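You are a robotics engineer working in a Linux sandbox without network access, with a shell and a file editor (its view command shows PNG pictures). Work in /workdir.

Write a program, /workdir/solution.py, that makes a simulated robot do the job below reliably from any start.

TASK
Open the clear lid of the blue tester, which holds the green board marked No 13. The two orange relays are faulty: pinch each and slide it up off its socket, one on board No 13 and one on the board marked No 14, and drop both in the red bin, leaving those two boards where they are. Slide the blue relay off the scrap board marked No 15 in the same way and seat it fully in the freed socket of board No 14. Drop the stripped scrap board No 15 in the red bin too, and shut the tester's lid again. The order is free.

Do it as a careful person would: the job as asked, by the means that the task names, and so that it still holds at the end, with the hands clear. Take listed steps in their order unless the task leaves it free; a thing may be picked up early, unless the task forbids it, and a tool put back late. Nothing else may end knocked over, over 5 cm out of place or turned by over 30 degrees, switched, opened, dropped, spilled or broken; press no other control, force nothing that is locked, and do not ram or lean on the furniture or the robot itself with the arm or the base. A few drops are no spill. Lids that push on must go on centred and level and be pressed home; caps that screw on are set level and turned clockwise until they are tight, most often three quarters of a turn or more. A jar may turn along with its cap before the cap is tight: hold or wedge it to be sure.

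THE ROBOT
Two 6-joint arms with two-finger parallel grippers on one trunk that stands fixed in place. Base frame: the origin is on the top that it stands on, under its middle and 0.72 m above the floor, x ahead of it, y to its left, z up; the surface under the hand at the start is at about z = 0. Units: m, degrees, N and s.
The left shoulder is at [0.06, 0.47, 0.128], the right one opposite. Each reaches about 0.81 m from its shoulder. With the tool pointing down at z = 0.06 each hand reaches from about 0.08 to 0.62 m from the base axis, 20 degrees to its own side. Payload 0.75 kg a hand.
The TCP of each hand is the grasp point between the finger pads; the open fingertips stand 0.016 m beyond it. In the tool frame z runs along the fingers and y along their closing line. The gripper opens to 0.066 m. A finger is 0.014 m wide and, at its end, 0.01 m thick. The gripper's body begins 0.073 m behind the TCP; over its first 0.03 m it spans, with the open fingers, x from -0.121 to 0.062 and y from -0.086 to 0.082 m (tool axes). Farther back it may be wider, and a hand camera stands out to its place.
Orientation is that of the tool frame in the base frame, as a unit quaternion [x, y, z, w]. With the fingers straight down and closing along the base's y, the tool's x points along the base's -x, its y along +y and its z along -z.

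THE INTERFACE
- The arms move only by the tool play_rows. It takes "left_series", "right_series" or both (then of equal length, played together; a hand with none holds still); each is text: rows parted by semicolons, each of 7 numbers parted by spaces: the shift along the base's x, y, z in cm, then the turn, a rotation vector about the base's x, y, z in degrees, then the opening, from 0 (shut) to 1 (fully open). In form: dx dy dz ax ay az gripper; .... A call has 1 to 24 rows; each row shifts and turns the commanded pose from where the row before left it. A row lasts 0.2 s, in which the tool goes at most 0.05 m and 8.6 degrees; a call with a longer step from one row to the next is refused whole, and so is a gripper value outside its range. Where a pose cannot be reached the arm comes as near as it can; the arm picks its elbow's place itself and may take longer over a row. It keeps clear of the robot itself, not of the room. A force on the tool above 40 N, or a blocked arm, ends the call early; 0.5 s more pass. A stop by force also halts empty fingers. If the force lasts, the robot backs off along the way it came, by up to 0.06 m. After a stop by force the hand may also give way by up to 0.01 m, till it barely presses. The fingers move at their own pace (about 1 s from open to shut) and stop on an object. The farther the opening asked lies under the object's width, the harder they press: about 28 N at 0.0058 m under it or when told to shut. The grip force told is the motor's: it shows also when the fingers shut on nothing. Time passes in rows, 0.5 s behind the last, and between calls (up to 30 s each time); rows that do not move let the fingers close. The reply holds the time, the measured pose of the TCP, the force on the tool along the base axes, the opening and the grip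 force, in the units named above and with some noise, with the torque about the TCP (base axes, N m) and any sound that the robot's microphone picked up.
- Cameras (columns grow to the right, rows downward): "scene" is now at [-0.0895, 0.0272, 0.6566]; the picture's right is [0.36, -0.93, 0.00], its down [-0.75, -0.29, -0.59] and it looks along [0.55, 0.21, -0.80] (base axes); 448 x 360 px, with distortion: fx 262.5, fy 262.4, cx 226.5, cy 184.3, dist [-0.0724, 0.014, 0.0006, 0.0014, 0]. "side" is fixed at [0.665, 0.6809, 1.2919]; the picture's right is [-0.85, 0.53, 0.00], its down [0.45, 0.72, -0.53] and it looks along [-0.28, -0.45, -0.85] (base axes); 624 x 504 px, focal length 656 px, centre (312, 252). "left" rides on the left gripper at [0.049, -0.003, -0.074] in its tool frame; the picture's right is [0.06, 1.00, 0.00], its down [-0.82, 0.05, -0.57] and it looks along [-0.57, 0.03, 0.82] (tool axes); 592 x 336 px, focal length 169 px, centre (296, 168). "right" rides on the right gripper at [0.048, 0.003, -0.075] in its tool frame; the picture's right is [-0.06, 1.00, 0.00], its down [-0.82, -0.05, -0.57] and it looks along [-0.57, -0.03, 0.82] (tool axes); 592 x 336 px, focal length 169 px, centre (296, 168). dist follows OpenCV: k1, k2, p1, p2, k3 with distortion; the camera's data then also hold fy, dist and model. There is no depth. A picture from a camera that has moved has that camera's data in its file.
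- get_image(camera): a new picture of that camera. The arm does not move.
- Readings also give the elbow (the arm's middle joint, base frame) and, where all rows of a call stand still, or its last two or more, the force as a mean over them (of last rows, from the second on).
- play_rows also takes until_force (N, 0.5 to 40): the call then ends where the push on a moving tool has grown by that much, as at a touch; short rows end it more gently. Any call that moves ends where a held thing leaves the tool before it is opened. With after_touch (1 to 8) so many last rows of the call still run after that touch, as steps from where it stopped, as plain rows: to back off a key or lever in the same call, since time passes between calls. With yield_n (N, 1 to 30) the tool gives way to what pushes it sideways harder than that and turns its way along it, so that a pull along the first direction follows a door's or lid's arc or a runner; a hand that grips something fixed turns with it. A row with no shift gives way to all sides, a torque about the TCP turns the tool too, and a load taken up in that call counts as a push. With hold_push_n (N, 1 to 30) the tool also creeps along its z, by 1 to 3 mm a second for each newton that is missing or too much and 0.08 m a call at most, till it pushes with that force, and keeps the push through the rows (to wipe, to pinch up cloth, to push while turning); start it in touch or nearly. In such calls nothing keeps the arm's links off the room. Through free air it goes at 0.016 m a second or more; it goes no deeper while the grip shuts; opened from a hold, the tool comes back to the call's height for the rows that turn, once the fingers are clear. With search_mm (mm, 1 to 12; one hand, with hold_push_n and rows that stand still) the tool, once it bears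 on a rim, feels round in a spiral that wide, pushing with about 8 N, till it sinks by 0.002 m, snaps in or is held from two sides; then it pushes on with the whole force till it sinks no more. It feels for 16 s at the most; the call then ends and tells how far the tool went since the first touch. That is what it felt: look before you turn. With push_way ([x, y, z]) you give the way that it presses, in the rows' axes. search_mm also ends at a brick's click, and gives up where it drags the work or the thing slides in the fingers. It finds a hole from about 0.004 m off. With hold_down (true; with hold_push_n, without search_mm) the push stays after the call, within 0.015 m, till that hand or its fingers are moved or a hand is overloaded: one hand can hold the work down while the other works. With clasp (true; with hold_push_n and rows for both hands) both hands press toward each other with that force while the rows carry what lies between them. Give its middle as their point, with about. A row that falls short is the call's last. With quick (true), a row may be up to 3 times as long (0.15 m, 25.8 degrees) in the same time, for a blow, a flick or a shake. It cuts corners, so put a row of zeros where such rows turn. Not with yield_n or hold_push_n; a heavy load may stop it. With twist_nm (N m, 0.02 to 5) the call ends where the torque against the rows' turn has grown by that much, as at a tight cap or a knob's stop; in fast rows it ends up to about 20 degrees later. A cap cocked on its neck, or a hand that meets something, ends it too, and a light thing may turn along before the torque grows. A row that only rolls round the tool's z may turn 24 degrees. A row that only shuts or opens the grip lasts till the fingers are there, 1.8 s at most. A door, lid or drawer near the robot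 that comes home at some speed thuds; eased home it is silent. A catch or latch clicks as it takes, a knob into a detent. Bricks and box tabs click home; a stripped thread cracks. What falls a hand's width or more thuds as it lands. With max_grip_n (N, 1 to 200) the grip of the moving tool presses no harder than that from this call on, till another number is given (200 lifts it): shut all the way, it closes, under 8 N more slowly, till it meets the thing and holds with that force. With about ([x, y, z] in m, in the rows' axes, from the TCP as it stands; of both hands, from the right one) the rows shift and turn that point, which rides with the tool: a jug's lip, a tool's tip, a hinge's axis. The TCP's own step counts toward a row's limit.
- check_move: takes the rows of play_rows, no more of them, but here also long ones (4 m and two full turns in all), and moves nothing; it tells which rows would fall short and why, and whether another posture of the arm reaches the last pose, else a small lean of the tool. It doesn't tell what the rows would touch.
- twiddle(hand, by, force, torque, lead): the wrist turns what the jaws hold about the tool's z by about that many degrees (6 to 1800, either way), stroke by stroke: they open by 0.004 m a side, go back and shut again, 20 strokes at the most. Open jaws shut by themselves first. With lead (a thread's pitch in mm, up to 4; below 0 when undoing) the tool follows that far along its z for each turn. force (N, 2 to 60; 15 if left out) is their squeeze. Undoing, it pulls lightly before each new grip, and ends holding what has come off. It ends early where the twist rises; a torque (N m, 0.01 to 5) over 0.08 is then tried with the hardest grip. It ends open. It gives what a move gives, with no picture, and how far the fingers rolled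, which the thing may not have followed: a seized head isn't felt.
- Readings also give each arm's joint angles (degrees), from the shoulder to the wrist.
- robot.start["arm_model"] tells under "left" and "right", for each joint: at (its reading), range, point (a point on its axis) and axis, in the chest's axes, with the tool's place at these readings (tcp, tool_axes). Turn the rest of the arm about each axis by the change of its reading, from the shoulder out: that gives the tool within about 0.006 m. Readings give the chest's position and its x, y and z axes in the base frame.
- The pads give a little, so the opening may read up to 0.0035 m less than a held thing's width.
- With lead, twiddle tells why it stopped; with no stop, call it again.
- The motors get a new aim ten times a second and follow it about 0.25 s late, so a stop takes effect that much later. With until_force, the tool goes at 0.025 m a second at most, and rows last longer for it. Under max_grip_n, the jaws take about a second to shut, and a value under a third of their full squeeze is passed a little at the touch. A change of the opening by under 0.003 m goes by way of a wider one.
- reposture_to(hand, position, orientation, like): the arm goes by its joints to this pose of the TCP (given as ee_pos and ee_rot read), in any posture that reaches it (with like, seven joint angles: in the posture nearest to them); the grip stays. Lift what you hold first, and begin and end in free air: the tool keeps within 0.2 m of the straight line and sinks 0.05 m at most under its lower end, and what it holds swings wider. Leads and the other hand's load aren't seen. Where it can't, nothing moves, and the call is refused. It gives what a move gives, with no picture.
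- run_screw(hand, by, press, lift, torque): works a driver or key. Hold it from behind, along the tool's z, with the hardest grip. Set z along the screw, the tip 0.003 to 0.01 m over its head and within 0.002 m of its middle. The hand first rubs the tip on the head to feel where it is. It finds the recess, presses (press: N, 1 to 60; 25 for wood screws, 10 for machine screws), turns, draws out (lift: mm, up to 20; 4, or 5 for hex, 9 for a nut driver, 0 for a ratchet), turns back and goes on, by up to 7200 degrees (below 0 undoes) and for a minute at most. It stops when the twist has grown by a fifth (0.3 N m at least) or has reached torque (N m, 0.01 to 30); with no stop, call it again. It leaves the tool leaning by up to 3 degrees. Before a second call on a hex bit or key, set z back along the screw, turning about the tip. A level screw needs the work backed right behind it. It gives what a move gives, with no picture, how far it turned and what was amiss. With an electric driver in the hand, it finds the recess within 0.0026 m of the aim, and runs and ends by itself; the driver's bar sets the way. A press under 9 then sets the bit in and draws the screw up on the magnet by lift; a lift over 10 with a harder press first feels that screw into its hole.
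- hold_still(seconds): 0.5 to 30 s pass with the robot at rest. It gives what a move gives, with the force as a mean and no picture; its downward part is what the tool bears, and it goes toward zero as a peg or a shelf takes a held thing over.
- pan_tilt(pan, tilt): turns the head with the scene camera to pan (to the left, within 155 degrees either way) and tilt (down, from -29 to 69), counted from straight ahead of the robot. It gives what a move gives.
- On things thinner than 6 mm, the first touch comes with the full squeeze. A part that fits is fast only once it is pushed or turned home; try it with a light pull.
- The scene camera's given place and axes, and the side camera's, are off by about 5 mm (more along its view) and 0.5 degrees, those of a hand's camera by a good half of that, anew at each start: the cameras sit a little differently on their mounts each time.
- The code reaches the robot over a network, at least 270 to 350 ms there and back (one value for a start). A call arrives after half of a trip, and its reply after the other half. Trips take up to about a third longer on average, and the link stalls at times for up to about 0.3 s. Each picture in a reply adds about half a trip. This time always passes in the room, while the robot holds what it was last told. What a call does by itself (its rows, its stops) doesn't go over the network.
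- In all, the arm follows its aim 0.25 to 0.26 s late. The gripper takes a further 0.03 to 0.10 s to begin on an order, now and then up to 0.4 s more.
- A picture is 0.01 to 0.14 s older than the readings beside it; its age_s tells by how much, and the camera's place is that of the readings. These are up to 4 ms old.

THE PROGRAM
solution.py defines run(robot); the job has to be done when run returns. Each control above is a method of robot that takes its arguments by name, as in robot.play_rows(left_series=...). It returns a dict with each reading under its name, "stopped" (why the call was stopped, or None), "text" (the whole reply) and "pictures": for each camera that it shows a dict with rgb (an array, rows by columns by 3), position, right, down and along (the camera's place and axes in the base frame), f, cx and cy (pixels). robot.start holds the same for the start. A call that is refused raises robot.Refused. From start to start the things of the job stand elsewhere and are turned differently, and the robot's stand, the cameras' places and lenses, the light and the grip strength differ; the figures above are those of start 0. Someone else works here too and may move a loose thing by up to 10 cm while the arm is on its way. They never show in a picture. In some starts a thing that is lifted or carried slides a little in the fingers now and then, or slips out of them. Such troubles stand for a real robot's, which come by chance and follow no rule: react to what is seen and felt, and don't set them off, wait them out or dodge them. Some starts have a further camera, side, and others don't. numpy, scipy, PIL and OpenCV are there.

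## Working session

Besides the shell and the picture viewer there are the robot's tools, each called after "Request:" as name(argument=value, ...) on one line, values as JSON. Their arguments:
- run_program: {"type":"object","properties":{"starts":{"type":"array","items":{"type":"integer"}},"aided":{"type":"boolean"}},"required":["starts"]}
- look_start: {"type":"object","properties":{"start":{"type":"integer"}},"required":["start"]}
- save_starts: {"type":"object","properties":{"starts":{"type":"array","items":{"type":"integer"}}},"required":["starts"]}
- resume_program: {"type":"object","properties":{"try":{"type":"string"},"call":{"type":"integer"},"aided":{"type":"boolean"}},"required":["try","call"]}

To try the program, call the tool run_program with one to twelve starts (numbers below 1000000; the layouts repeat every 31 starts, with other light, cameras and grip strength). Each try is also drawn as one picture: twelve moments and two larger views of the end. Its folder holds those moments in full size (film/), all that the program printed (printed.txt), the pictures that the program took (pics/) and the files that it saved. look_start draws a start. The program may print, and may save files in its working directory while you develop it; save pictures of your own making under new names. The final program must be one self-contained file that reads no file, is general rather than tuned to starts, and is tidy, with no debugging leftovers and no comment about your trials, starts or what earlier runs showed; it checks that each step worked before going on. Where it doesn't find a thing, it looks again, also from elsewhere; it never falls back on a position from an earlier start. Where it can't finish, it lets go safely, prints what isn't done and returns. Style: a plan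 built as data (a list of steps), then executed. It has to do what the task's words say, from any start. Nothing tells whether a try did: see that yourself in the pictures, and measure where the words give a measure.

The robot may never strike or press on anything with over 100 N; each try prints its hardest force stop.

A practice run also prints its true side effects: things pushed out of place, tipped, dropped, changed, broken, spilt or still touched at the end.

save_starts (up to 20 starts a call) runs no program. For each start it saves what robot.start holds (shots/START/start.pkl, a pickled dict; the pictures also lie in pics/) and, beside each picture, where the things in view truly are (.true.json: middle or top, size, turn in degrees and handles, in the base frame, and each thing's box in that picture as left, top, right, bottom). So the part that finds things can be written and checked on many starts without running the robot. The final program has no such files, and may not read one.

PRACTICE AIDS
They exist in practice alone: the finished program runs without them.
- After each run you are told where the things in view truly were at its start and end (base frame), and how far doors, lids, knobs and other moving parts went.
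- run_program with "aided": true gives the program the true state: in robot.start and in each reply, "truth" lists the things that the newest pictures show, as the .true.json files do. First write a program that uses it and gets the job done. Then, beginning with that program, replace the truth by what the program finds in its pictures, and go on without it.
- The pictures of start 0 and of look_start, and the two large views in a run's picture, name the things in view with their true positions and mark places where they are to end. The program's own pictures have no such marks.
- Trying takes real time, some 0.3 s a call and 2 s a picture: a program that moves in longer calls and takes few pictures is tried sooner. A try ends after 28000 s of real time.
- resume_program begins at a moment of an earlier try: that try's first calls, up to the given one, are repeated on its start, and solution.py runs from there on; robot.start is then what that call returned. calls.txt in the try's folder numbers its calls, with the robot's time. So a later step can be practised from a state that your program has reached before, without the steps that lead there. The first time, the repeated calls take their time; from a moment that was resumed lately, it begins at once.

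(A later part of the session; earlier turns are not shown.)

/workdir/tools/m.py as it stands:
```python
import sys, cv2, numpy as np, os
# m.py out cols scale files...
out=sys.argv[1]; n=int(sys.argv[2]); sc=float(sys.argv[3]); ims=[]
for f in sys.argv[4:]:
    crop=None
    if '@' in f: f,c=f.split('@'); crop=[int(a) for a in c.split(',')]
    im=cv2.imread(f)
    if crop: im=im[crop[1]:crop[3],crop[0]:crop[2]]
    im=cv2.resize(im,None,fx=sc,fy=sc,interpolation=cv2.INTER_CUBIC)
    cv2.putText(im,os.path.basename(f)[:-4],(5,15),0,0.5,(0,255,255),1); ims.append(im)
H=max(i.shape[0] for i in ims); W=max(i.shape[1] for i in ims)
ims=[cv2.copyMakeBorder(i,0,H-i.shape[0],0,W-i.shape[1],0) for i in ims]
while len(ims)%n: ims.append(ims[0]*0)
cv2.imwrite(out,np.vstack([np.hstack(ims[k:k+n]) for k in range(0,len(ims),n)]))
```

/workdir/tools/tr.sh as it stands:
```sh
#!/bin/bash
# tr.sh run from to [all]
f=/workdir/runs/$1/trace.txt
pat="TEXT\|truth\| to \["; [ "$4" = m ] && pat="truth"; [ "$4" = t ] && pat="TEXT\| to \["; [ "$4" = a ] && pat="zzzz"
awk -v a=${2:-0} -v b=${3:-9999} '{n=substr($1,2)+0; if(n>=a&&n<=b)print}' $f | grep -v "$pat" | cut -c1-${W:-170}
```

Request:
run_program(starts=[16,17,19,23,24,25,26,27], aided=true)

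```text
start 16: the program ran to its end; ended at 412 s after 159 calls; force stops 0; side effects: none; picture: runs/015_start16/film.png
truly, at the start (base frame, m): tester lid middle [0.386, 0.42, 0.089], turned to -0.0 degrees (shut 0.0, open 85.0); relay middle [0.392, 0.472, 0.069], turned -90.0 degrees; reject bin middle [0.355, -0.058, 0.063], turned 84.0 degrees; relay middle [0.222, 0.202, 0.017], turned -90.0 degrees; relay middle [0.382, 0.202, 0.017], turned -90.0 degrees; relay socket of board No 14 top [0.222, 0.202, 0.002], turned -90.0 degrees; circuit board middle [0.38, 0.15, 0.01], turned -90.0 degrees; lid middle [0.43, -0.47, 0.236], turned -90.0 degrees; deionised water bottle middle [0.43, -0.47, 0.122], turned -90.0 degrees; tester power switch middle [0.267, 0.335, 0.071], turned to 0.0 degrees (shut 0.0, open 90.0); tester start button middle [0.267, 0.385, 0.061], slid to -0.0 (shut 0.0, open 0.004); circuit board middle [0.39, 0.42, 0.062], turned -90.0 degrees; board tester middle [0.355, 0.42, 0.035], turned -90.0 degrees; antistatic brush middle [0.27, -0.5, 0.018], turned -90.0 degrees; spare gripper jaw middle [0.26, -0.41, 0.006], turned -90.0 degrees; circuit board middle [0.435, -0.66, 0.064], turned -90.0 degrees
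truly, at the end (base frame, m): tester lid middle [0.386, 0.42, 0.089], turned to -0.0 degrees (shut 0.0, open 85.0); relay middle [0.295, -0.09, 0.019], turned 97.0 degrees; reject bin middle [0.356, -0.052, 0.063], turned 85.0 degrees; relay middle [0.377, -0.033, 0.02], turned 162.0 degrees; relay middle [0.223, 0.199, 0.017], turned -90.0 degrees; relay socket of board No 14 top [0.222, 0.2, 0.002], turned -90.0 degrees; circuit board middle [0.339, -0.043, 0.046], turned 175.0 degrees; lid middle [0.43, -0.47, 0.236], turned -90.0 degrees; tester power switch middle [0.267, 0.335, 0.071], turned to 0.0 degrees (shut 0.0, open 90.0); tester start button middle [0.267, 0.385, 0.061], slid to -0.0 (shut 0.0, open 0.004); deionised water bottle middle [0.43, -0.47, 0.122], turned -90.0 degrees; antistatic brush middle [0.27, -0.5, 0.018], turned -90.0 degrees; circuit board middle [0.39, 0.421, 0.062], turned -90.0 degrees; board tester middle [0.355, 0.42, 0.035], turned -90.0 degrees; spare gripper jaw middle [0.26, -0.41, 0.006], turned -90.0 degrees; circuit board middle [0.22, 0.148, 0.01], turned -90.0 degrees
truly, parts that move: tester lid turns from 0 (shut) to 85 (open) degrees: -0 at the start, -0 to 85 on the way, -0 at the end; tester power switch turns from 0 (shut) to 90 (open) degrees: 0 at the start, 0 to 0 on the way, 0 at the end; tester start button slides from 0 (shut) to 4 (open) mm: -0 at the start, -0 to -0 on the way, -0 at the end; loader magazine door turns from 0 (shut) to 90 (open) degrees: 0 at the start, 0 to 0 on the way, 0 at the end
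#159 All done.

start 17: the program ran to its end; ended at 400 s after 154 calls; force stops 0; side effects: none; picture: runs/015_start17/film.png
truly, at the start (base frame, m): tester lid middle [0.386, 0.42, 0.089], turned to -0.0 degrees (shut 0.0, open 85.0); relay middle [0.392, 0.472, 0.069], turned -90.0 degrees; reject bin middle [0.293, -0.058, 0.063], turned 81.0 degrees; relay middle [0.222, 0.202, 0.017], turned -90.0 degrees; relay middle [0.382, 0.202, 0.017], turned -90.0 degrees; relay socket of board No 14 top [0.222, 0.202, 0.002], turned -90.0 degrees; circuit board middle [0.38, 0.15, 0.01], turned -90.0 degrees; lid middle [0.43, -0.47, 0.236], turned -90.0 degrees; deionised water bottle middle [0.43, -0.47, 0.122], turned -90.0 degrees; circuit board middle [0.39, 0.42, 0.062], turned -90.0 degrees; tester start button middle [0.267, 0.385, 0.061], slid to -0.0 (shut 0.0, open 0.004); tester power switch middle [0.267, 0.335, 0.071], turned to 0.0 degrees (shut 0.0, open 90.0); board tester middle [0.355, 0.42, 0.035], turned -90.0 degrees; antistatic brush middle [0.27, -0.5, 0.018], turned -90.0 degrees; spare gripper jaw middle [0.26, -0.41, 0.006], turned -90.0 degrees; circuit board middle [0.435, -0.66, 0.064], turned -90.0 degrees
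truly, at the end (base frame, m): tester lid middle [0.386, 0.42, 0.09], turned to 0.5 degrees (shut 0.0, open 85.0); relay middle [0.224, -0.085, 0.019], turned 83.0 degrees; reject bin middle [0.293, -0.057, 0.063], turned 81.0 degrees; relay middle [0.265, -0.022, 0.02], turned 133.0 degrees; relay middle [0.222, 0.2, 0.017], turned -90.0 degrees; relay socket of board No 14 top [0.222, 0.201, 0.002], turned -90.0 degrees; circuit board middle [0.308, -0.072, 0.037], turned 171.0 degrees; lid middle [0.43, -0.47, 0.236], turned -90.0 degrees; tester power switch middle [0.267, 0.335, 0.071], turned to 0.0 degrees (shut 0.0, open 90.0); tester start button middle [0.267, 0.385, 0.061], slid to -0.0 (shut 0.0, open 0.004); deionised water bottle middle [0.43, -0.47, 0.122], turned -90.0 degrees; antistatic brush middle [0.27, -0.5, 0.018], turned -90.0 degrees; circuit board middle [0.39, 0.419, 0.062], turned -90.0 degrees; board tester middle [0.355, 0.42, 0.035], turned -90.0 degrees; spare gripper jaw middle [0.26, -0.41, 0.006], turned -90.0 degrees; circuit board middle [0.22, 0.149, 0.01], turned -90.0 degrees
truly, parts that move: tester lid turns from 0 (shut) to 85 (open) degrees: -0 at the start, -0 to 83.3 on the way, 0.5 at the end; tester start button slides from 0 (shut) to 4 (open) mm: -0 at the start, -0 to -0 on the way, -0 at the end; tester power switch turns from 0 (shut) to 90 (open) degrees: 0 at the start, 0 to 0 on the way, 0 at the end
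#154 All done.

start 19: the program ran to its end; ended at 482 s after 187 calls; force stops 0; side effects: orange relay on the floor; picture: runs/015_start19/film.png
truly, at the start (base frame, m): tester lid middle [0.386, 0.42, 0.089], turned to -0.0 degrees (shut 0.0, open 85.0); relay middle [0.392, 0.472, 0.069], turned -90.0 degrees; reject bin middle [0.293, -0.057, 0.063], turned -91.0 degrees; relay middle [0.222, 0.202, 0.017], turned -90.0 degrees; relay middle [0.382, 0.202, 0.017], turned -90.0 degrees; relay socket of board No 14 top [0.222, 0.202, 0.002], turned -90.0 degrees; circuit board middle [0.38, 0.15, 0.01], turned -90.0 degrees; lid middle [0.43, -0.47, 0.236], turned -90.0 degrees; tester power switch middle [0.267, 0.335, 0.071], turned to 0.0 degrees (shut 0.0, open 90.0); deionised water bottle middle [0.43, -0.47, 0.122], turned -90.0 degrees; tester start button middle [0.267, 0.385, 0.061], slid to -0.0 (shut 0.0, open 0.004); antistatic brush middle [0.27, -0.5, 0.018], turned -90.0 degrees; circuit board middle [0.39, 0.42, 0.062], turned -90.0 degrees; spare gripper jaw middle [0.26, -0.41, 0.006], turned -90.0 degrees; board tester middle [0.355, 0.42, 0.035], turned -90.0 degrees; circuit board middle [0.435, -0.66, 0.064], turned -90.0 degrees
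truly, at the end (base frame, m): tester lid middle [0.386, 0.42, 0.089], turned to -0.0 degrees (shut 0.0, open 85.0); relay middle [0.252, 1.184, -0.705], turned -77.0 degrees; reject bin middle [0.293, -0.055, 0.063], turned -91.0 degrees; relay middle [0.247, -0.055, 0.019], turned -93.0 degrees; relay middle [0.222, 0.201, 0.017], turned -90.0 degrees; relay socket of board No 14 top [0.222, 0.202, 0.002], turned -90.0 degrees; circuit board middle [0.291, -0.036, 0.042], turned 179.0 degrees; lid middle [0.43, -0.47, 0.236], turned -90.0 degrees; tester power switch middle [0.267, 0.335, 0.071], turned to 0.0 degrees (shut 0.0, open 90.0); tester start button middle [0.267, 0.385, 0.061], slid to -0.0 (shut 0.0, open 0.004); deionised water bottle middle [0.43, -0.47, 0.122], turned -90.0 degrees; antistatic brush middle [0.27, -0.5, 0.018], turned -90.0 degrees; circuit board middle [0.391, 0.42, 0.062], turned -90.0 degrees; board tester middle [0.355, 0.42, 0.035], turned -90.0 degrees; spare gripper jaw middle [0.26, -0.41, 0.006], turned -90.0 degrees; circuit board middle [0.22, 0.15, 0.01], turned -90.0 degrees
truly, parts that move: tester lid turns from 0 (shut) to 85 (open) degrees: -0 at the start, -0 to 84.7 on the way, -0 at the end; tester power switch turns from 0 (shut) to 90 (open) degrees: 0 at the start, 0 to 0 on the way, 0 at the end; tester start button slides from 0 (shut) to 4 (open) mm: -0 at the start, -0 to -0 on the way, -0 at the end
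#33   setback: no orange relay shows on board No 13
#60   setback: stopped in row 9 (left hand): the held thing left the tool; the commanded pose is now the measured 
#88   setback: the relay shows neither in the bin nor on the bench
#187 Not done: drop the relay of board No 13 in the bin

start 23: the program ran to its end; ended at 405 s after 156 calls; force stops 0; side effects: none; picture: runs/015_start23/film.png
truly, at the start (base frame, m): tester lid middle [0.386, 0.37, 0.089], turned to -0.0 degrees (shut 0.0, open 85.0); relay middle [0.392, 0.422, 0.069], turned -90.0 degrees; reject bin middle [0.376, -0.069, 0.063], turned 90.0 degrees; relay middle [0.222, 0.152, 0.017], turned -90.0 degrees; relay middle [0.382, 0.152, 0.017], turned -90.0 degrees; relay socket of board No 14 top [0.222, 0.152, 0.002], turned -90.0 degrees; circuit board middle [0.38, 0.1, 0.01], turned -90.0 degrees; lid middle [0.43, -0.52, 0.236], turned -90.0 degrees; deionised water bottle middle [0.43, -0.52, 0.122], turned -90.0 degrees; tester start button middle [0.267, 0.335, 0.061], slid to -0.0 (shut 0.0, open 0.004); tester power switch middle [0.267, 0.285, 0.071], turned to 0.0 degrees (shut 0.0, open 90.0); circuit board middle [0.39, 0.37, 0.062], turned -90.0 degrees; board tester middle [0.355, 0.37, 0.035], turned -90.0 degrees; antistatic brush middle [0.27, -0.55, 0.018], turned -90.0 degrees; spare gripper jaw middle [0.26, -0.46, 0.006], turned -90.0 degrees; stock bin middle [0.315, -0.295, 0.063], turned -90.0 degrees
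truly, at the end (base frame, m): tester lid middle [0.386, 0.37, 0.089], turned to -0.0 degrees (shut 0.0, open 85.0); relay middle [0.298, -0.081, 0.029], turned -112.0 degrees; reject bin middle [0.375, -0.067, 0.063], turned 90.0 degrees; relay middle [0.406, -0.082, 0.029], turned 3.0 degrees; relay middle [0.223, 0.152, 0.017], turned -90.0 degrees; relay socket of board No 14 top [0.222, 0.153, 0.002], turned -90.0 degrees; circuit board middle [0.368, -0.077, 0.064], turned -180.0 degrees; lid middle [0.43, -0.52, 0.236], turned -90.0 degrees; tester power switch middle [0.267, 0.285, 0.071], turned to 0.0 degrees (shut 0.0, open 90.0); tester start button middle [0.267, 0.335, 0.061], slid to -0.0 (shut 0.0, open 0.004); deionised water bottle middle [0.43, -0.52, 0.122], turned -90.0 degrees; circuit board middle [0.39, 0.37, 0.062], turned -90.0 degrees; board tester middle [0.355, 0.37, 0.035], turned -90.0 degrees; antistatic brush middle [0.27, -0.55, 0.018], turned -90.0 degrees; spare gripper jaw middle [0.26, -0.46, 0.006], turned -90.0 degrees; stock bin middle [0.315, -0.295, 0.063], turned -90.0 degrees
truly, parts that move: tester lid turns from 0 (shut) to 85 (open) degrees: -0 at the start, -0 to 85 on the way, -0 at the end; tester start button slides from 0 (shut) to 4 (open) mm: -0 at the start, -0 to -0 on the way, -0 at the end; tester power switch turns from 0 (shut) to 90 (open) degrees: 0 at the start, 0 to 0 on the way, 0 at the end; loader magazine door turns from 0 (shut) to 90 (open) degrees: 0 at the start, 0 to 0 on the way, 0 at the end
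#156 All done.

start 24: the program ran to its end; ended at 431 s after 160 calls; force stops 0; side effects: none; picture: runs/015_start24/film.png
truly, at the start (base frame, m): tester lid middle [0.386, 0.42, 0.089], turned to -0.0 degrees (shut 0.0, open 85.0); relay middle [0.392, 0.472, 0.069], turned -90.0 degrees; reject bin middle [0.371, -0.047, 0.063], turned 89.0 degrees; relay middle [0.222, 0.202, 0.017], turned -90.0 degrees; relay middle [0.382, 0.202, 0.017], turned -90.0 degrees; relay socket of board No 14 top [0.222, 0.202, 0.002], turned -90.0 degrees; circuit board middle [0.38, 0.15, 0.01], turned -90.0 degrees; lid middle [0.43, -0.47, 0.236], turned -90.0 degrees; deionised water bottle middle [0.43, -0.47, 0.122], turned -90.0 degrees; tester power switch middle [0.267, 0.335, 0.071], turned to 0.0 degrees (shut 0.0, open 90.0); tester start button middle [0.267, 0.385, 0.061], slid to -0.0 (shut 0.0, open 0.004); antistatic brush middle [0.27, -0.5, 0.018], turned -90.0 degrees; circuit board middle [0.39, 0.42, 0.062], turned -90.0 degrees; board tester middle [0.355, 0.42, 0.035], turned -90.0 degrees; spare gripper jaw middle [0.26, -0.41, 0.006], turned -90.0 degrees; circuit board middle [0.435, -0.66, 0.064], turned -90.0 degrees
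truly, at the end (base frame, m): tester lid middle [0.386, 0.42, 0.089], turned to -0.0 degrees (shut 0.0, open 85.0); relay middle [0.299, -0.078, 0.029], turned -119.0 degrees; reject bin middle [0.371, -0.047, 0.063], turned 89.0 degrees; relay middle [0.381, -0.064, 0.019], turned -45.0 degrees; relay middle [0.224, 0.2, 0.017], turned -91.0 degrees; relay socket of board No 14 top [0.223, 0.2, 0.002], turned -90.0 degrees; circuit board middle [0.363, -0.03, 0.045], turned 175.0 degrees; lid middle [0.43, -0.47, 0.236], turned -90.0 degrees; tester power switch middle [0.267, 0.335, 0.071], turned to 0.0 degrees (shut 0.0, open 90.0); tester start button middle [0.267, 0.385, 0.061], slid to -0.0 (shut 0.0, open 0.004); deionised water bottle middle [0.43, -0.47, 0.122], turned -90.0 degrees; antistatic brush middle [0.27, -0.5, 0.018], turned -90.0 degrees; circuit board middle [0.39, 0.42, 0.062], turned -90.0 degrees; board tester middle [0.355, 0.42, 0.035], turned -90.0 degrees; spare gripper jaw middle [0.26, -0.41, 0.006], turned -90.0 degrees; circuit board middle [0.22, 0.148, 0.01], turned -90.0 degrees
truly, parts that move: tester lid turns from 0 (shut) to 85 (open) degrees: -0 at the start, -0 to 83.1 on the way, -0 at the end; tester power switch turns from 0 (shut) to 90 (open) degrees: 0 at the start, 0 to 0 on the way, 0 at the end; tester start button slides from 0 (shut) to 4 (open) mm: -0 at the start, -0 to -0 on the way, -0 at the end; loader magazine door turns from 0 (shut) to 90 (open) degrees: 0 at the start, 0 to 0 on the way, 0 at the end
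#160 All done.

start 25: the program ran to its end; ended at 401 s after 151 calls; force stops 0; side effects: none; picture: runs/015_start25/film.png
truly, at the start (base frame, m): tester lid middle [0.386, 0.37, 0.089], turned to -0.0 degrees (shut 0.0, open 85.0); relay middle [0.392, 0.422, 0.069], turned -90.0 degrees; reject bin middle [0.265, -0.102, 0.063], turned 97.0 degrees; relay middle [0.222, 0.152, 0.017], turned -90.0 degrees; relay middle [0.382, 0.152, 0.017], turned -90.0 degrees; relay socket of board No 14 top [0.222, 0.152, 0.002], turned -90.0 degrees; circuit board middle [0.38, 0.1, 0.01], turned -90.0 degrees; lid middle [0.43, -0.52, 0.236], turned -90.0 degrees; deionised water bottle middle [0.43, -0.52, 0.122], turned -90.0 degrees; tester start button middle [0.267, 0.335, 0.061], slid to -0.0 (shut 0.0, open 0.004); tester power switch middle [0.267, 0.285, 0.071], turned to 0.0 degrees (shut 0.0, open 90.0); circuit board middle [0.39, 0.37, 0.062], turned -90.0 degrees; board tester middle [0.355, 0.37, 0.035], turned -90.0 degrees; antistatic brush middle [0.27, -0.55, 0.018], turned -90.0 degrees; spare gripper jaw middle [0.26, -0.46, 0.006], turned -90.0 degrees; stock bin middle [0.315, -0.295, 0.063], turned -90.0 degrees
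truly, at the end (base frame, m): tester lid middle [0.386, 0.37, 0.089], turned to -0.0 degrees (shut 0.0, open 85.0); relay middle [0.198, -0.14, 0.02], turned -93.0 degrees; reject bin middle [0.265, -0.102, 0.063], turned 97.0 degrees; relay middle [0.312, -0.081, 0.019], turned -64.0 degrees; relay middle [0.222, 0.153, 0.017], turned -90.0 degrees; relay socket of board No 14 top [0.222, 0.153, 0.002], turned -90.0 degrees; circuit board middle [0.254, -0.094, 0.045], turned -174.0 degrees; lid middle [0.43, -0.52, 0.236], turned -90.0 degrees; tester power switch middle [0.267, 0.285, 0.071], turned to 0.0 degrees (shut 0.0, open 90.0); tester start button middle [0.267, 0.335, 0.061], slid to -0.0 (shut 0.0, open 0.004); deionised water bottle middle [0.43, -0.52, 0.122], turned -90.0 degrees; circuit board middle [0.39, 0.37, 0.062], turned -90.0 degrees; board tester middle [0.355, 0.37, 0.035], turned -90.0 degrees; antistatic brush middle [0.27, -0.55, 0.018], turned -90.0 degrees; spare gripper jaw middle [0.26, -0.46, 0.006], turned -90.0 degrees; stock bin middle [0.315, -0.295, 0.063], turned -90.0 degrees
truly, parts that move: tester lid turns from 0 (shut) to 85 (open) degrees: -0 at the start, -0 to 84.6 on the way, -0 at the end; tester start button slides from 0 (shut) to 4 (open) mm: -0 at the start, -0 to -0 on the way, -0 at the end; tester power switch turns from 0 (shut) to 90 (open) degrees: 0 at the start, 0 to 0 on the way, 0 at the end
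#151 All done.

start 26: the program ran to its end; ended at 502 s after 186 calls; force stops 0; side effects: none; picture: runs/015_start26/film.png
truly, at the start (base frame, m): tester lid middle [0.386, 0.37, 0.089], turned to -0.0 degrees (shut 0.0, open 85.0); relay middle [0.392, 0.422, 0.069], turned -90.0 degrees; reject bin middle [0.262, -0.125, 0.063], turned 88.0 degrees; relay middle [0.222, 0.152, 0.017], turned -90.0 degrees; relay middle [0.382, 0.152, 0.017], turned -90.0 degrees; relay socket of board No 14 top [0.222, 0.152, 0.002], turned -90.0 degrees; circuit board middle [0.38, 0.1, 0.01], turned -90.0 degrees; lid middle [0.43, -0.52, 0.236], turned -90.0 degrees; deionised water bottle middle [0.43, -0.52, 0.122], turned -90.0 degrees; tester start button middle [0.267, 0.335, 0.061], slid to -0.0 (shut 0.0, open 0.004); tester power switch middle [0.267, 0.285, 0.071], turned to 0.0 degrees (shut 0.0, open 90.0); circuit board middle [0.39, 0.37, 0.062], turned -90.0 degrees; board tester middle [0.355, 0.37, 0.035], turned -90.0 degrees; antistatic brush middle [0.27, -0.55, 0.018], turned -90.0 degrees; spare gripper jaw middle [0.26, -0.46, 0.006], turned -90.0 degrees; stock bin middle [0.315, -0.295, 0.063], turned -90.0 degrees
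truly, at the end (base frame, m): tester lid middle [0.387, 0.37, 0.091], turned to 1.1 degrees (shut 0.0, open 85.0); relay middle [0.195, -0.079, 0.02], turned -74.0 degrees; reject bin middle [0.261, -0.126, 0.063], turned 89.0 degrees; relay middle [0.334, -0.087, 0.02], turned -80.0 degrees; relay middle [0.221, 0.153, 0.017], turned -90.0 degrees; relay socket of board No 14 top [0.221, 0.153, 0.002], turned -90.0 degrees; circuit board middle [0.241, -0.141, 0.034], turned 179.0 degrees; lid middle [0.43, -0.52, 0.236], turned -90.0 degrees; tester power switch middle [0.267, 0.285, 0.071], turned to 0.0 degrees (shut 0.0, open 90.0); tester start button middle [0.267, 0.335, 0.061], slid to -0.0 (shut 0.0, open 0.004); deionised water bottle middle [0.43, -0.52, 0.122], turned -90.0 degrees; circuit board middle [0.389, 0.37, 0.062], turned -90.0 degrees; board tester middle [0.355, 0.37, 0.035], turned -90.0 degrees; antistatic brush middle [0.27, -0.55, 0.018], turned -90.0 degrees; spare gripper jaw middle [0.26, -0.46, 0.006], turned -90.0 degrees; stock bin middle [0.315, -0.295, 0.063], turned -90.0 degrees
truly, parts that move: tester lid turns from 0 (shut) to 85 (open) degrees: -0 at the start, -0 to 82.6 on the way, 1.1 at the end; tester start button slides from 0 (shut) to 4 (open) mm: -0 at the start, -0 to -0 on the way, -0 at the end; tester power switch turns from 0 (shut) to 90 (open) degrees: 0 at the start, 0 to 0 on the way, 0 at the end; top pedestal drawer slides from 0 (shut) to 455 (open) mm: 0 at the start, 0 to 0 on the way, 0 at the end
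#146   setback: stopped in row 9 (left hand): the held thing left the tool; the commanded pose is now the measured 
#186 All done.

start 27: the program ran to its end; ended at 455 s after 162 calls; force stops 0; side effects: none; picture: runs/015_start27/film.png
truly, at the start (base frame, m): tester lid middle [0.386, 0.47, 0.089], turned to -0.0 degrees (shut 0.0, open 85.0); relay middle [0.392, 0.522, 0.069], turned -90.0 degrees; reject bin middle [0.462, -0.004, 0.063], turned 94.0 degrees; relay middle [0.222, 0.252, 0.017], turned -90.0 degrees; relay middle [0.382, 0.252, 0.017], turned -90.0 degrees; relay socket of board No 14 top [0.222, 0.252, 0.002], turned -90.0 degrees; circuit board middle [0.38, 0.2, 0.01], turned -90.0 degrees; lid middle [0.43, -0.42, 0.236], turned -90.0 degrees; tester power switch middle [0.267, 0.385, 0.071], turned to 0.0 degrees (shut 0.0, open 90.0); deionised water bottle middle [0.43, -0.42, 0.122], turned -90.0 degrees; tester start button middle [0.267, 0.435, 0.061], slid to -0.0 (shut 0.0, open 0.004); circuit board middle [0.39, 0.47, 0.062], turned -90.0 degrees; antistatic brush middle [0.27, -0.45, 0.018], turned -90.0 degrees; board tester middle [0.355, 0.47, 0.035], turned -90.0 degrees; circuit board middle [0.435, -0.61, 0.064], turned -90.0 degrees; spare gripper jaw middle [0.26, -0.36, 0.006], turned -90.0 degrees
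truly, at the end (base frame, m): tester lid middle [0.386, 0.47, 0.089], turned to -0.0 degrees (shut 0.0, open 85.0); relay middle [0.411, -0.047, 0.019], turned 100.0 degrees; reject bin middle [0.462, -0.002, 0.063], turned 95.0 degrees; relay middle [0.54, 0.017, 0.019], turned 16.0 degrees; relay middle [0.224, 0.25, 0.017], turned -90.0 degrees; relay socket of board No 14 top [0.223, 0.251, 0.002], turned -90.0 degrees; circuit board middle [0.455, -0.006, 0.044], turned -176.0 degrees; lid middle [0.43, -0.42, 0.236], turned -90.0 degrees; tester power switch middle [0.267, 0.385, 0.071], turned to 0.0 degrees (shut 0.0, open 90.0); deionised water bottle middle [0.43, -0.42, 0.122], turned -90.0 degrees; tester start button middle [0.267, 0.435, 0.061], slid to -0.0 (shut 0.0, open 0.004); antistatic brush middle [0.27, -0.45, 0.018], turned -90.0 degrees; circuit board middle [0.221, 0.199, 0.01], turned -90.0 degrees; circuit board middle [0.435, -0.61, 0.064], turned -90.0 degrees; spare gripper jaw middle [0.26, -0.36, 0.006], turned -90.0 degrees; circuit board middle [0.39, 0.47, 0.062], turned -90.0 degrees
truly, parts that move: tester lid turns from 0 (shut) to 85 (open) degrees: -0 at the start, -0 to 82 on the way, -0 at the end; tester power switch turns from 0 (shut) to 90 (open) degrees: 0 at the start, 0 to 0 on the way, 0 at the end; tester start button slides from 0 (shut) to 4 (open) mm: -0 at the start, -0 to -0 on the way, -0 at the end; loader magazine door turns from 0 (shut) to 90 (open) degrees: 0 at the start, 0 to 0 on the way, 0 at the end
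#162 All done.
```

```bash
cd /workdir; W=230 tools/tr.sh 015_start19 22 64 a | cut -c1-230; ls runs/015_start19/pics | head -40
```

```text
#23 t76  to [505.2 432.9 223.6] lean 5 err [ -0.6 -11.2   0.3][-1.1  0.  -0.7] op 7.9
#24 t80  to [521.4 433.9 219.2] lean 7 err [ -0.3 -12.   -0. ][-1.   0.1 -0.9] op 7.8
#26 t84  to [528.7 434.4 278.7] lean 3 err [ 3.1  1.3 -7.2][0.3 0.8 0.1] op 23.8
#27 t87  to [528.7 434.4 278.7] lean 3 err [ 1.9  1.2 -5.4][0.2 0.9 0.3] op 23.8
#28 t87       truth relay[0.392, 0.472, 0.069]-90.0/0 relay[0.222, 0.202, 0.017]-90.0/0 relay[0.382, 0.202, 0.017]-90.0/0 circu[0.38, 0.15, 0.01]-90.0/0 circu[0.39, 0.42, 0.062]-90.0/0
#28 t87     board 59 [ -2.2 -13.6  -0.3][ 0.4 -0.2 -0.2]
#28 t87     lid 84.0
#29 t92  to [357.5 408.4 287. ] lean 0 err [-2.5  1.   6. ][ 0.1 -0.9  0.1] op 23.8
#29 t92 == drop the relay of board No 13 in the bin
#31 t101  to [346.3 459.8 131.3] lean 38 err [-0.2  1.2 -2. ][0.2 0.2 0.3] op 23.8
#33 t103       truth relay[0.392, 0.472, 0.069]-90.0/0 relay[0.222, 0.202, 0.017]-90.0/0 relay[0.382, 0.202, 0.017]-90.0/0 circu[0.38, 0.15, 0.01]-90.0/0 circu[0.39, 0.42, 0.062]-90.0/0
#33 t103     board 57 [ 8.6 13.2 -0.9][-1.3 -0.2 -0.1]
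#33 t103 ==   setback: no orange relay shows on board No 13
#35 t110  to [309.3 457.3 178.9] lean 38 err [-2.5  1.   1.8][ 0.1 -0.6 -0.2] op 65.6
#37 t112  to [306.8 458.3 190. ] lean 38 err [-2.4  1.5  1.2][ 0.  -0.7 -0. ] op 65.6
#38 t112       truth relay[0.392, 0.472, 0.069]-90.0/0 relay[0.222, 0.202, 0.017]-90.0/0 relay[0.382, 0.202, 0.017]-90.0/0 circu[0.38, 0.15, 0.01]-90.0/0 circu[0.39, 0.42, 0.062]-90.0/0
#39 t117  to [314.4 459.8 210. ] lean 0 err [-1.4  1.6  1.2][ 0.1 -0.6  0.4] op 65.6
#40 t117       truth relay[0.392, 0.472, 0.069]-90.0/0 relay[0.222, 0.202, 0.017]-90.0/0 relay[0.382, 0.202, 0.017]-90.0/0 circu[0.38, 0.15, 0.01]-90.0/0 circu[0.39, 0.42, 0.062]-90.0/0
#41 t120  to [360.  487.1 210. ] lean 0 err [-1.7  0.3  2. ][-0.1 -0.2  0.2] op 65.6
#42 t120       truth relay[0.392, 0.472, 0.069]-90.0/0 relay[0.222, 0.202, 0.017]-90.0/0 relay[0.382, 0.202, 0.017]-90.0/0 circu[0.38, 0.15, 0.01]-90.0/0 circu[0.39, 0.42, 0.062]-90.0/0
#43 t124  to [387.1 478.  171.1] lean 0 err [-0.6  1.  -0.5][-0.   0.  -0.2] op 65.6
#44 t124       truth relay[0.392, 0.472, 0.069]-90.0/0 relay[0.222, 0.202, 0.017]-90.0/0 relay[0.382, 0.202, 0.017]-90.0/0 circu[0.38, 0.15, 0.01]-90.0/0 circu[0.39, 0.42, 0.062]-90.0/0
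#44 t124     stray [393.2 476.   67.5][7.1 0.2 4.1]
#45 t132  to [353.9 465.5 129.8] lean 39 err [-0.4  2.4  2.2][0.1 0.  0.4] op 65.6
#47 t133       truth relay[0.392, 0.472, 0.069]-90.0/0 relay[0.222, 0.202, 0.017]-90.0/0 relay[0.382, 0.202, 0.017]-90.0/0 circu[0.38, 0.15, 0.01]-90.0/0 circu[0.39, 0.42, 0.062]-90.0/0
#48 t137  to [384.  478.9 108.1] lean 30 err [ 0.1  3.3 -0.4][-0.1  0.1  0.4] op 56.0
#49 t139  to [384.  478.9 108.1] lean 30 err [-0.7  0.7 -1. ][0.2 0.  0.2] op 56.0
#50 t139       truth relay[0.392, 0.472, 0.069]-90.0/0 relay[0.222, 0.202, 0.017]-90.0/0 relay[0.382, 0.202, 0.017]-90.0/0 circu[0.38, 0.15, 0.01]-90.0/0 circu[0.39, 0.42, 0.062]-90.0/0
#51 t142  to [395.5 472.8  84.7] lean 31 err [1.6 0.9 1.5][-0.1 -0.4  0.3] op 56.0
#52 t144  to [395.5 472.8  84.7] lean 31 err [-1.6 -0.1 -1.4][ 0.1  0.3 -0.3] op 56.0
#53 t146  to [395.5 472.8  84.7] lean 31 err [ 1.3 -0.3  0.9][-0.2 -0.4  0.5] op 56.0
#54 t148  to [395.5 472.8  84.7] lean 31 err [-0.1 -0.1 -0.3][-0.1  0.  -0.3] op 56.0
#56 t152  to [395.5 473.5  88.6] lean 31 err [-0.1  0.1 -1.7][-0.   0.3  0. ] op 31.3
#57 t154  to [395.5 473.5  93.6] lean 31 err [ 0.3  0.7 -1.5][-0.1  0.1  0.2] op 31.3
#58 t156  to [395.5 473.5 102.6] lean 31 err [-0.8 -1.1 -0.5][-0.1  0.1  0.3] op 31.3
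#59 t156       truth relay[0.391, 0.472, 0.086]-89.0/0 relay[0.222, 0.202, 0.017]-90.0/0 relay[0.382, 0.202, 0.017]-90.0/0 circu[0.38, 0.15, 0.01]-90.0/0 circu[0.39, 0.421, 0.062]-90.0/0
#59 t156     watch_bin False 0.91 [296.  -62.4  -0. ][  0.   -0.  178.4]
#60 t163 TEXT ['stopped in row 9 (left hand): the held thing left the tool; the commanded pose is now the measured one']
#60 t163 ==   setback: stopped in row 9 (left hand): the held thing left the tool; the commanded pose is now the measured one
#61 t164 TEXT ['heard: thud, thud']
#63 t168  to [346.9 386.7 242.5] lean 26 err [-0.2  0.8  2.5][-0.  -0.2  0.2] op 24.0
000_left.json
000_left.png
000_right.json
000_right.png
000_scene.json
000_scene.png
000_side.json
000_side.png
004_scene.json
004_scene.png
006_left.json
006_left.png
009_scene.json
009_scene.png
011_left.json
011_left.png
015_left.json
015_left.png
016_left.json
016_left.png
018_scene.json
018_scene.png
024_left.json
024_left.png
038_left.json
038_left.png
045_left.json
045_left.png
051_scene.json
051_scene.png
053_left.json
053_left.png
056_left.json
056_left.png
058_left.json
058_left.png
062_left.json
062_left.png
065_left.json
065_left.png
```

```bash
cd /workdir; ls runs/015_start19/pics/*.png | xargs -n1 basename | tr '\n' ' '; python tools/m.py view/a.png 2 1.4 runs/015_start19/pics/045_left.png runs/015_start19/pics/065_left.png; grep -n "" runs/015_start19/calls.txt | sed -n 78,90p | cut -c1-200
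```

```text
000_left.png 000_right.png 000_scene.png 000_side.png 004_scene.png 006_left.png 009_scene.png 011_left.png 015_left.png 016_left.png 018_scene.png 024_left.png 038_left.png 045_left.png 051_scene.png 053_left.png 056_left.png 058_left.png 062_left.png 065_left.png 077_scene.png 085_scene.png 087_left.png 089_left.png 092_left.png 094_left.png 096_left.png 099_left.png 101_left.png 103_left.png 106_left.png 108_left.png 111_left.png 121_left.png 132_left.png 138_left.png 140_left.png 147_left.png 148_scene.png 150_scene.png 151_left.png 155_left.png 157_left.png 163_left.png 165_left.png 172_left.png 174_left.png 177_left.png 179_left.png 186_left.png 189_scene.png 191_left.png 195_left.png 198_left.png 204_scene.png 207_scene.png 208_left.png 213_left.png 215_left.png 219_left.png 78:78 197.3 s get_image
79:79 200.8 s play_rows
80:80 201.2 s get_image
81:81 207.1 s play_rows
82:82 207.5 s get_image
83:83 211.1 s play_rows
84:84 211.5 s get_image
85:85 217.4 s play_rows
86:86 217.9 s get_image
87:87 221.2 s play_rows
88:88 221.6 s get_image
89:89 223.7 s play_rows
90:90 226.4 s play_rows
```

View /workdir/view/a.png

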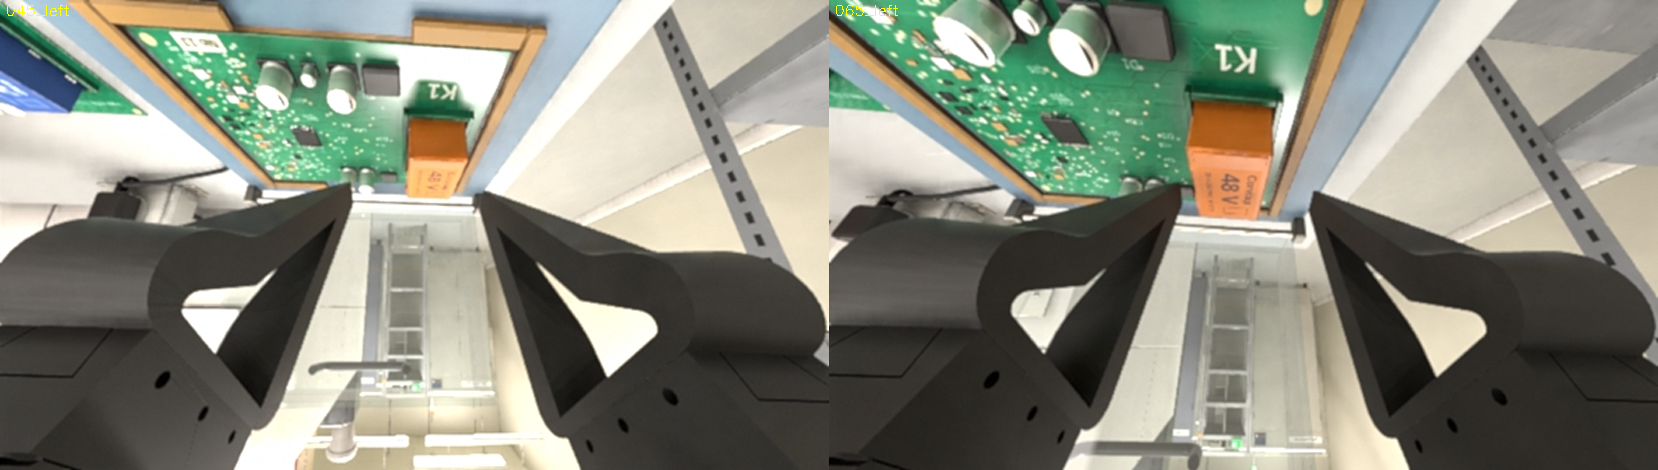

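View /workdir/runs/015_start19/film.png

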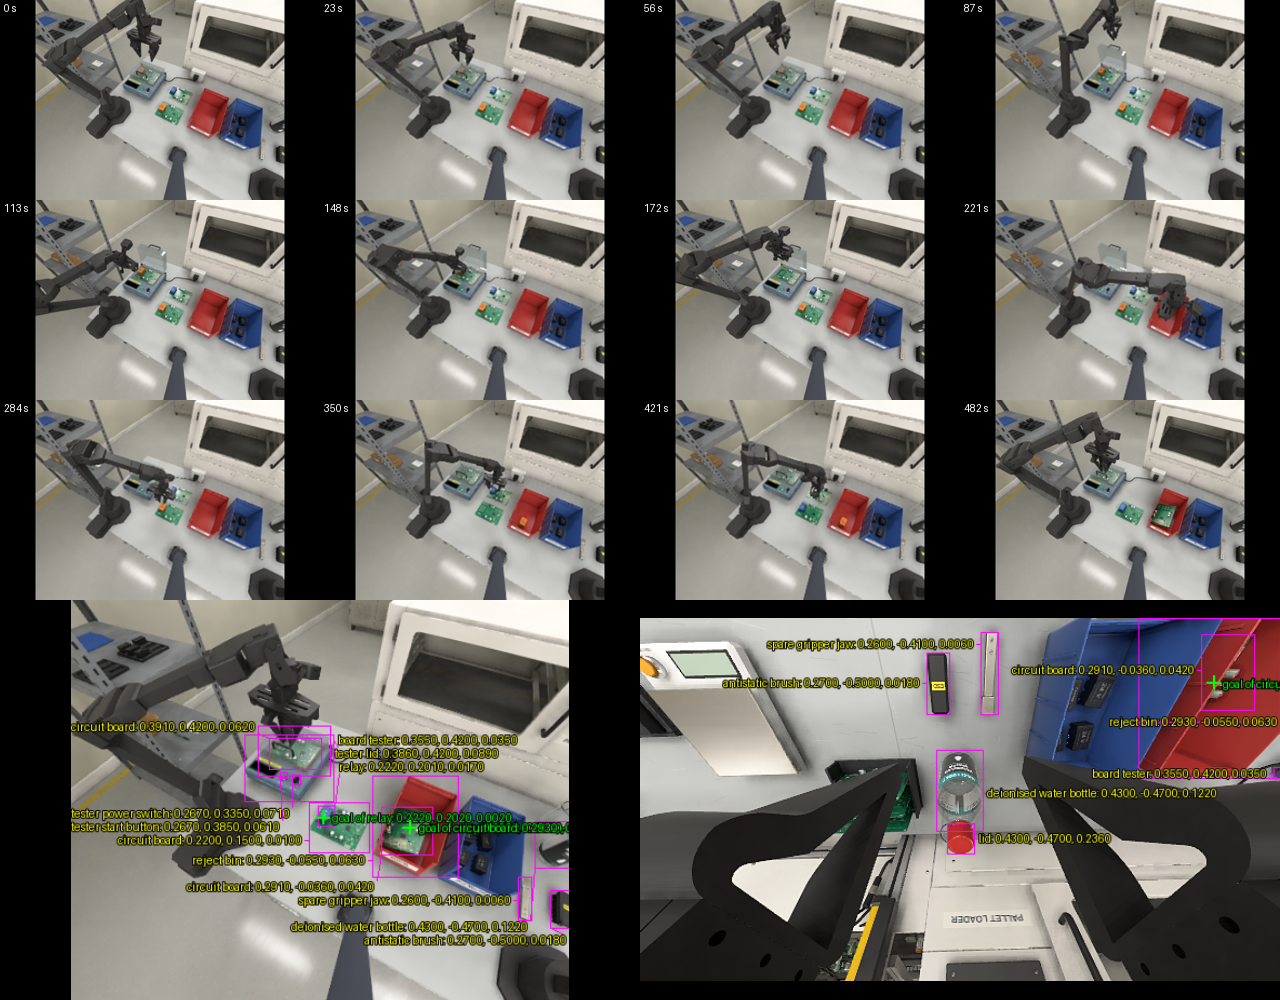

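```bash
cd /workdir; W=200 tools/tr.sh 015_start26 140 170 a | cut -c1-210; grep -l "left the tool" runs/*/trace.txt | while read f; do echo $f; grep -B4 -A1 "TEXT.*left the tool" $f | grep -v truth | cut -c1-150; done 2>/dev/null | tail -60
```

```text
#140 t378  to [335.6 108.2  22.8] lean 1 err [ 1.  -0.5 -0.8][-0.4 -0.1  0. ] op 38.1
#142 t382  to [336.5 107.7  26.2] lean 1 err [ 0.5 -0.8 -2.2][-0.   0.   0.2] op 11.2
#143 t384  to [336.5 107.7  31.2] lean 1 err [ 0.8 -1.2 -3.4][0.1 0.3 0.1] op 11.2
#144 t387  to [336.5 107.7  40.2] lean 1 err [-1.1 -0.1 -4.8][0.4 0.4 0. ] op 11.2
#145 t387       truth relay[0.195, -0.078, 0.02]100.0/90 relay[0.334, -0.088, 0.02]-57.0/90 relay[0.221, 0.153, 0.017]-90.0/0 circu[0.38, 0.098, 0.023]-90.0/1 circu[0.219, 0.101, 0.01]-90.0/0 circu[0.
#145 t387     watch_bin False 0.83 [ 258.2 -113.9    0. ][0.  0.  4.2]
#146 t395 TEXT ['stopped in row 9 (left hand): the held thing left the tool; the commanded pose is now the measured one']
#146 t395 ==   setback: stopped in row 9 (left hand): the held thing left the tool; the commanded pose is now the measured one
#149 t400  to [335.4 100.2 219.2] lean 1 err [-1.1  2.3  0.7][ 0.2  0.2 -0.1] op 24.0
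#151 t403  to [334.5 102.6 220.1] lean 1 err [-0.3 -0.3  0.1][-0.1 -0.1 -0. ] op 24.0
#152 t403       truth relay[0.195, -0.078, 0.02]100.0/90 relay[0.334, -0.088, 0.02]-57.0/90 relay[0.221, 0.153, 0.017]-90.0/0 circu[0.354, 0.102, 0.01]-87.0/0 circu[0.219, 0.101, 0.01]-90.0/0
#153 t409  to [335. 105. 210.] lean 0 err [-0.2  0.3 -0.9][-0.1 -0.1  0.5] op 24.0
#154 t409       truth relay[0.195, -0.078, 0.02]100.0/90 relay[0.334, -0.088, 0.02]-57.0/90 relay[0.221, 0.153, 0.017]-90.0/0 circu[0.354, 0.102, 0.01]-87.0/0 circu[0.219, 0.101, 0.01]-90.0/0 circu[0.
#154 t409     board 58 [349.2 104.1  -0.5][-1.7 -0.1  5.8]
#156 t425  to [388.5 102.5  81.7] lean 2 err [-1.2 -1.6 -2. ][-0.   0.2  0.1] op 24.0
#158 t427       truth relay[0.195, -0.078, 0.02]100.0/90 relay[0.334, -0.088, 0.02]-57.0/90 relay[0.221, 0.153, 0.017]-90.0/0 circu[0.354, 0.102, 0.01]-87.0/0 circu[0.219, 0.101, 0.01]-90.0/0 circu[0.
#158 t427     board 64 [ 4.6 -5.   1. ][ 0.  -0.3  2. ]
#159 t432  to [393.   97.8  47.9] lean 2 err [-1.4  0.7  1. ][-0.   0.1 -0.2] op 38.4
#160 t432       truth relay[0.195, -0.078, 0.02]100.0/90 relay[0.334, -0.088, 0.02]-57.0/90 relay[0.221, 0.153, 0.017]-90.0/0 circu[0.354, 0.102, 0.01]-87.0/0 circu[0.219, 0.101, 0.01]-90.0/0 circu[0.
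#160 t432     board 58 [ 0.1  0.6 -0.1][0.2 0.1 0.4]
#161 t436  to [393.4  97.9  22.8] lean 2 err [-0.5 -0.1  0.6][ 0.1  0.  -0. ] op 38.4
#163 t440  to [393.   97.6  27.4] lean 2 err [-1.1  0.5 -2.9][0.2 0.  0. ] op 10.3
#164 t442  to [393.   97.6  32.4] lean 2 err [ 0.2 -0.1 -1.5][ 0.2  0.  -0.1] op 10.3
#165 t444  to [393.   97.6  41.4] lean 2 err [-0.6  0.  -0.3][ 0.2  0.  -0.2] op 10.3
#166 t444       truth relay[0.195, -0.078, 0.02]100.0/90 relay[0.334, -0.088, 0.02]-57.0/90 relay[0.221, 0.153, 0.017]-90.0/0 circu[0.353, 0.102, 0.028]-87.0/0 circu[0.219, 0.101, 0.01]-90.0/0 circu[0
#166 t444     watch_bin False 0.80 [ 258.2 -113.9    0. ][0.  0.  4.2]
#168 t460  to [ 242.9 -153.7  192.7] lean 34 err [-1.5  0.   3. ][-0.1  0.1 -0.1] op 10.3
#169 t460       truth relay[0.195, -0.078, 0.02]93.0/90 relay[0.334, -0.088, 0.02]93.0/90 relay[0.221, 0.153, 0.017]-90.0/0 circu[0.251, -0.137, 0.162]-177.0/34
#169 t460     watch_bin False 0.86 [ 258.2 -113.9    0. ][0.  0.  4.2]
#170 t460       truth relay[0.195, -0.078, 0.02]93.0/90 relay[0.334, -0.088, 0.02]93.0/90 relay[0.221, 0.153, 0.017]-90.0/0 circu[0.251, -0.138, 0.163]-177.0/34
#170 t460     board 51 [ 2.   0.4 -2.7][ 0.3  3.1 -1.7]
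runs/012_start6/trace.txt
#45 t122     board 41 [ 0.3  0.8 -0.3][-0.1 -0.1  0.1]
#46 t122     watch_bin False 0.79 [204.4 -66.   -0. ][ 0.   0.  -6.4]
#47 t129 TEXT ['stopped in row 10 (left hand): the held thing left the tool; the commanded pose is now the measured one']
#47 t129 ==   setback: stopped in row 10 (left hand): the held thing left the tool; the commanded pose is now the measured one
runs/013_start12/trace.txt
#100 t255  to [388.1 251.4  37.8] lean 1 err [-1.9  1.  -4.3][0.3 0.3 0.1] op 31.2
#101 t258  to [388.1 251.4  46.8] lean 1 err [ 0.   0.1 -1.1][-0.  -0.1  0.1] op 31.2
#102 t258     board 59 [-1.2  0.2  0.1][-0.1  0.   0.3]
#103 t263 TEXT ['stopped in row 12 (left hand): the held thing left the tool; the commanded pose is now the measured one']
#103 t263 ==   setback: stopped in row 12 (left hand): the held thing left the tool; the commanded pose is now the measured one
runs/014_start12/trace.txt
#26 t64     board 71 [-0.3 -0.  -0.2][-0.   0.  -0.1]
#27 t64     watch_bin False 0.80 [450.1  -6.5   0. ][-0.  -0.  -6.5]
#28 t69 TEXT ['stopped in row 1 (left hand): the held thing left the tool; the commanded pose is now the measured one']
#28 t69 ==   setback: stopped in row 1 (left hand): the held thing left the tool; the commanded pose is now the measured one
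runs/015_start19/trace.txt
#57 t154  to [395.5 473.5  93.6] lean 31 err [ 0.3  0.7 -1.5][-0.1  0.1  0.2] op 31.3
#58 t156  to [395.5 473.5 102.6] lean 31 err [-0.8 -1.1 -0.5][-0.1  0.1  0.3] op 31.3
#59 t156     watch_bin False 0.91 [296.  -62.4  -0. ][  0.   -0.  178.4]
#60 t163 TEXT ['stopped in row 9 (left hand): the held thing left the tool; the commanded pose is now the measured one']
#60 t163 ==   setback: stopped in row 9 (left hand): the held thing left the tool; the commanded pose is now the measured one
runs/015_start26/trace.txt
#143 t384  to [336.5 107.7  31.2] lean 1 err [ 0.8 -1.2 -3.4][0.1 0.3 0.1] op 11.2
#144 t387  to [336.5 107.7  40.2] lean 1 err [-1.1 -0.1 -4.8][0.4 0.4 0. ] op 11.2
#145 t387     watch_bin False 0.83 [ 258.2 -113.9    0. ][0.  0.  4.2]
#146 t395 TEXT ['stopped in row 9 (left hand): the held thing left the tool; the commanded pose is now the measured one']
#146 t395 ==   setback: stopped in row 9 (left hand): the held thing left the tool; the commanded pose is now the measured one
```

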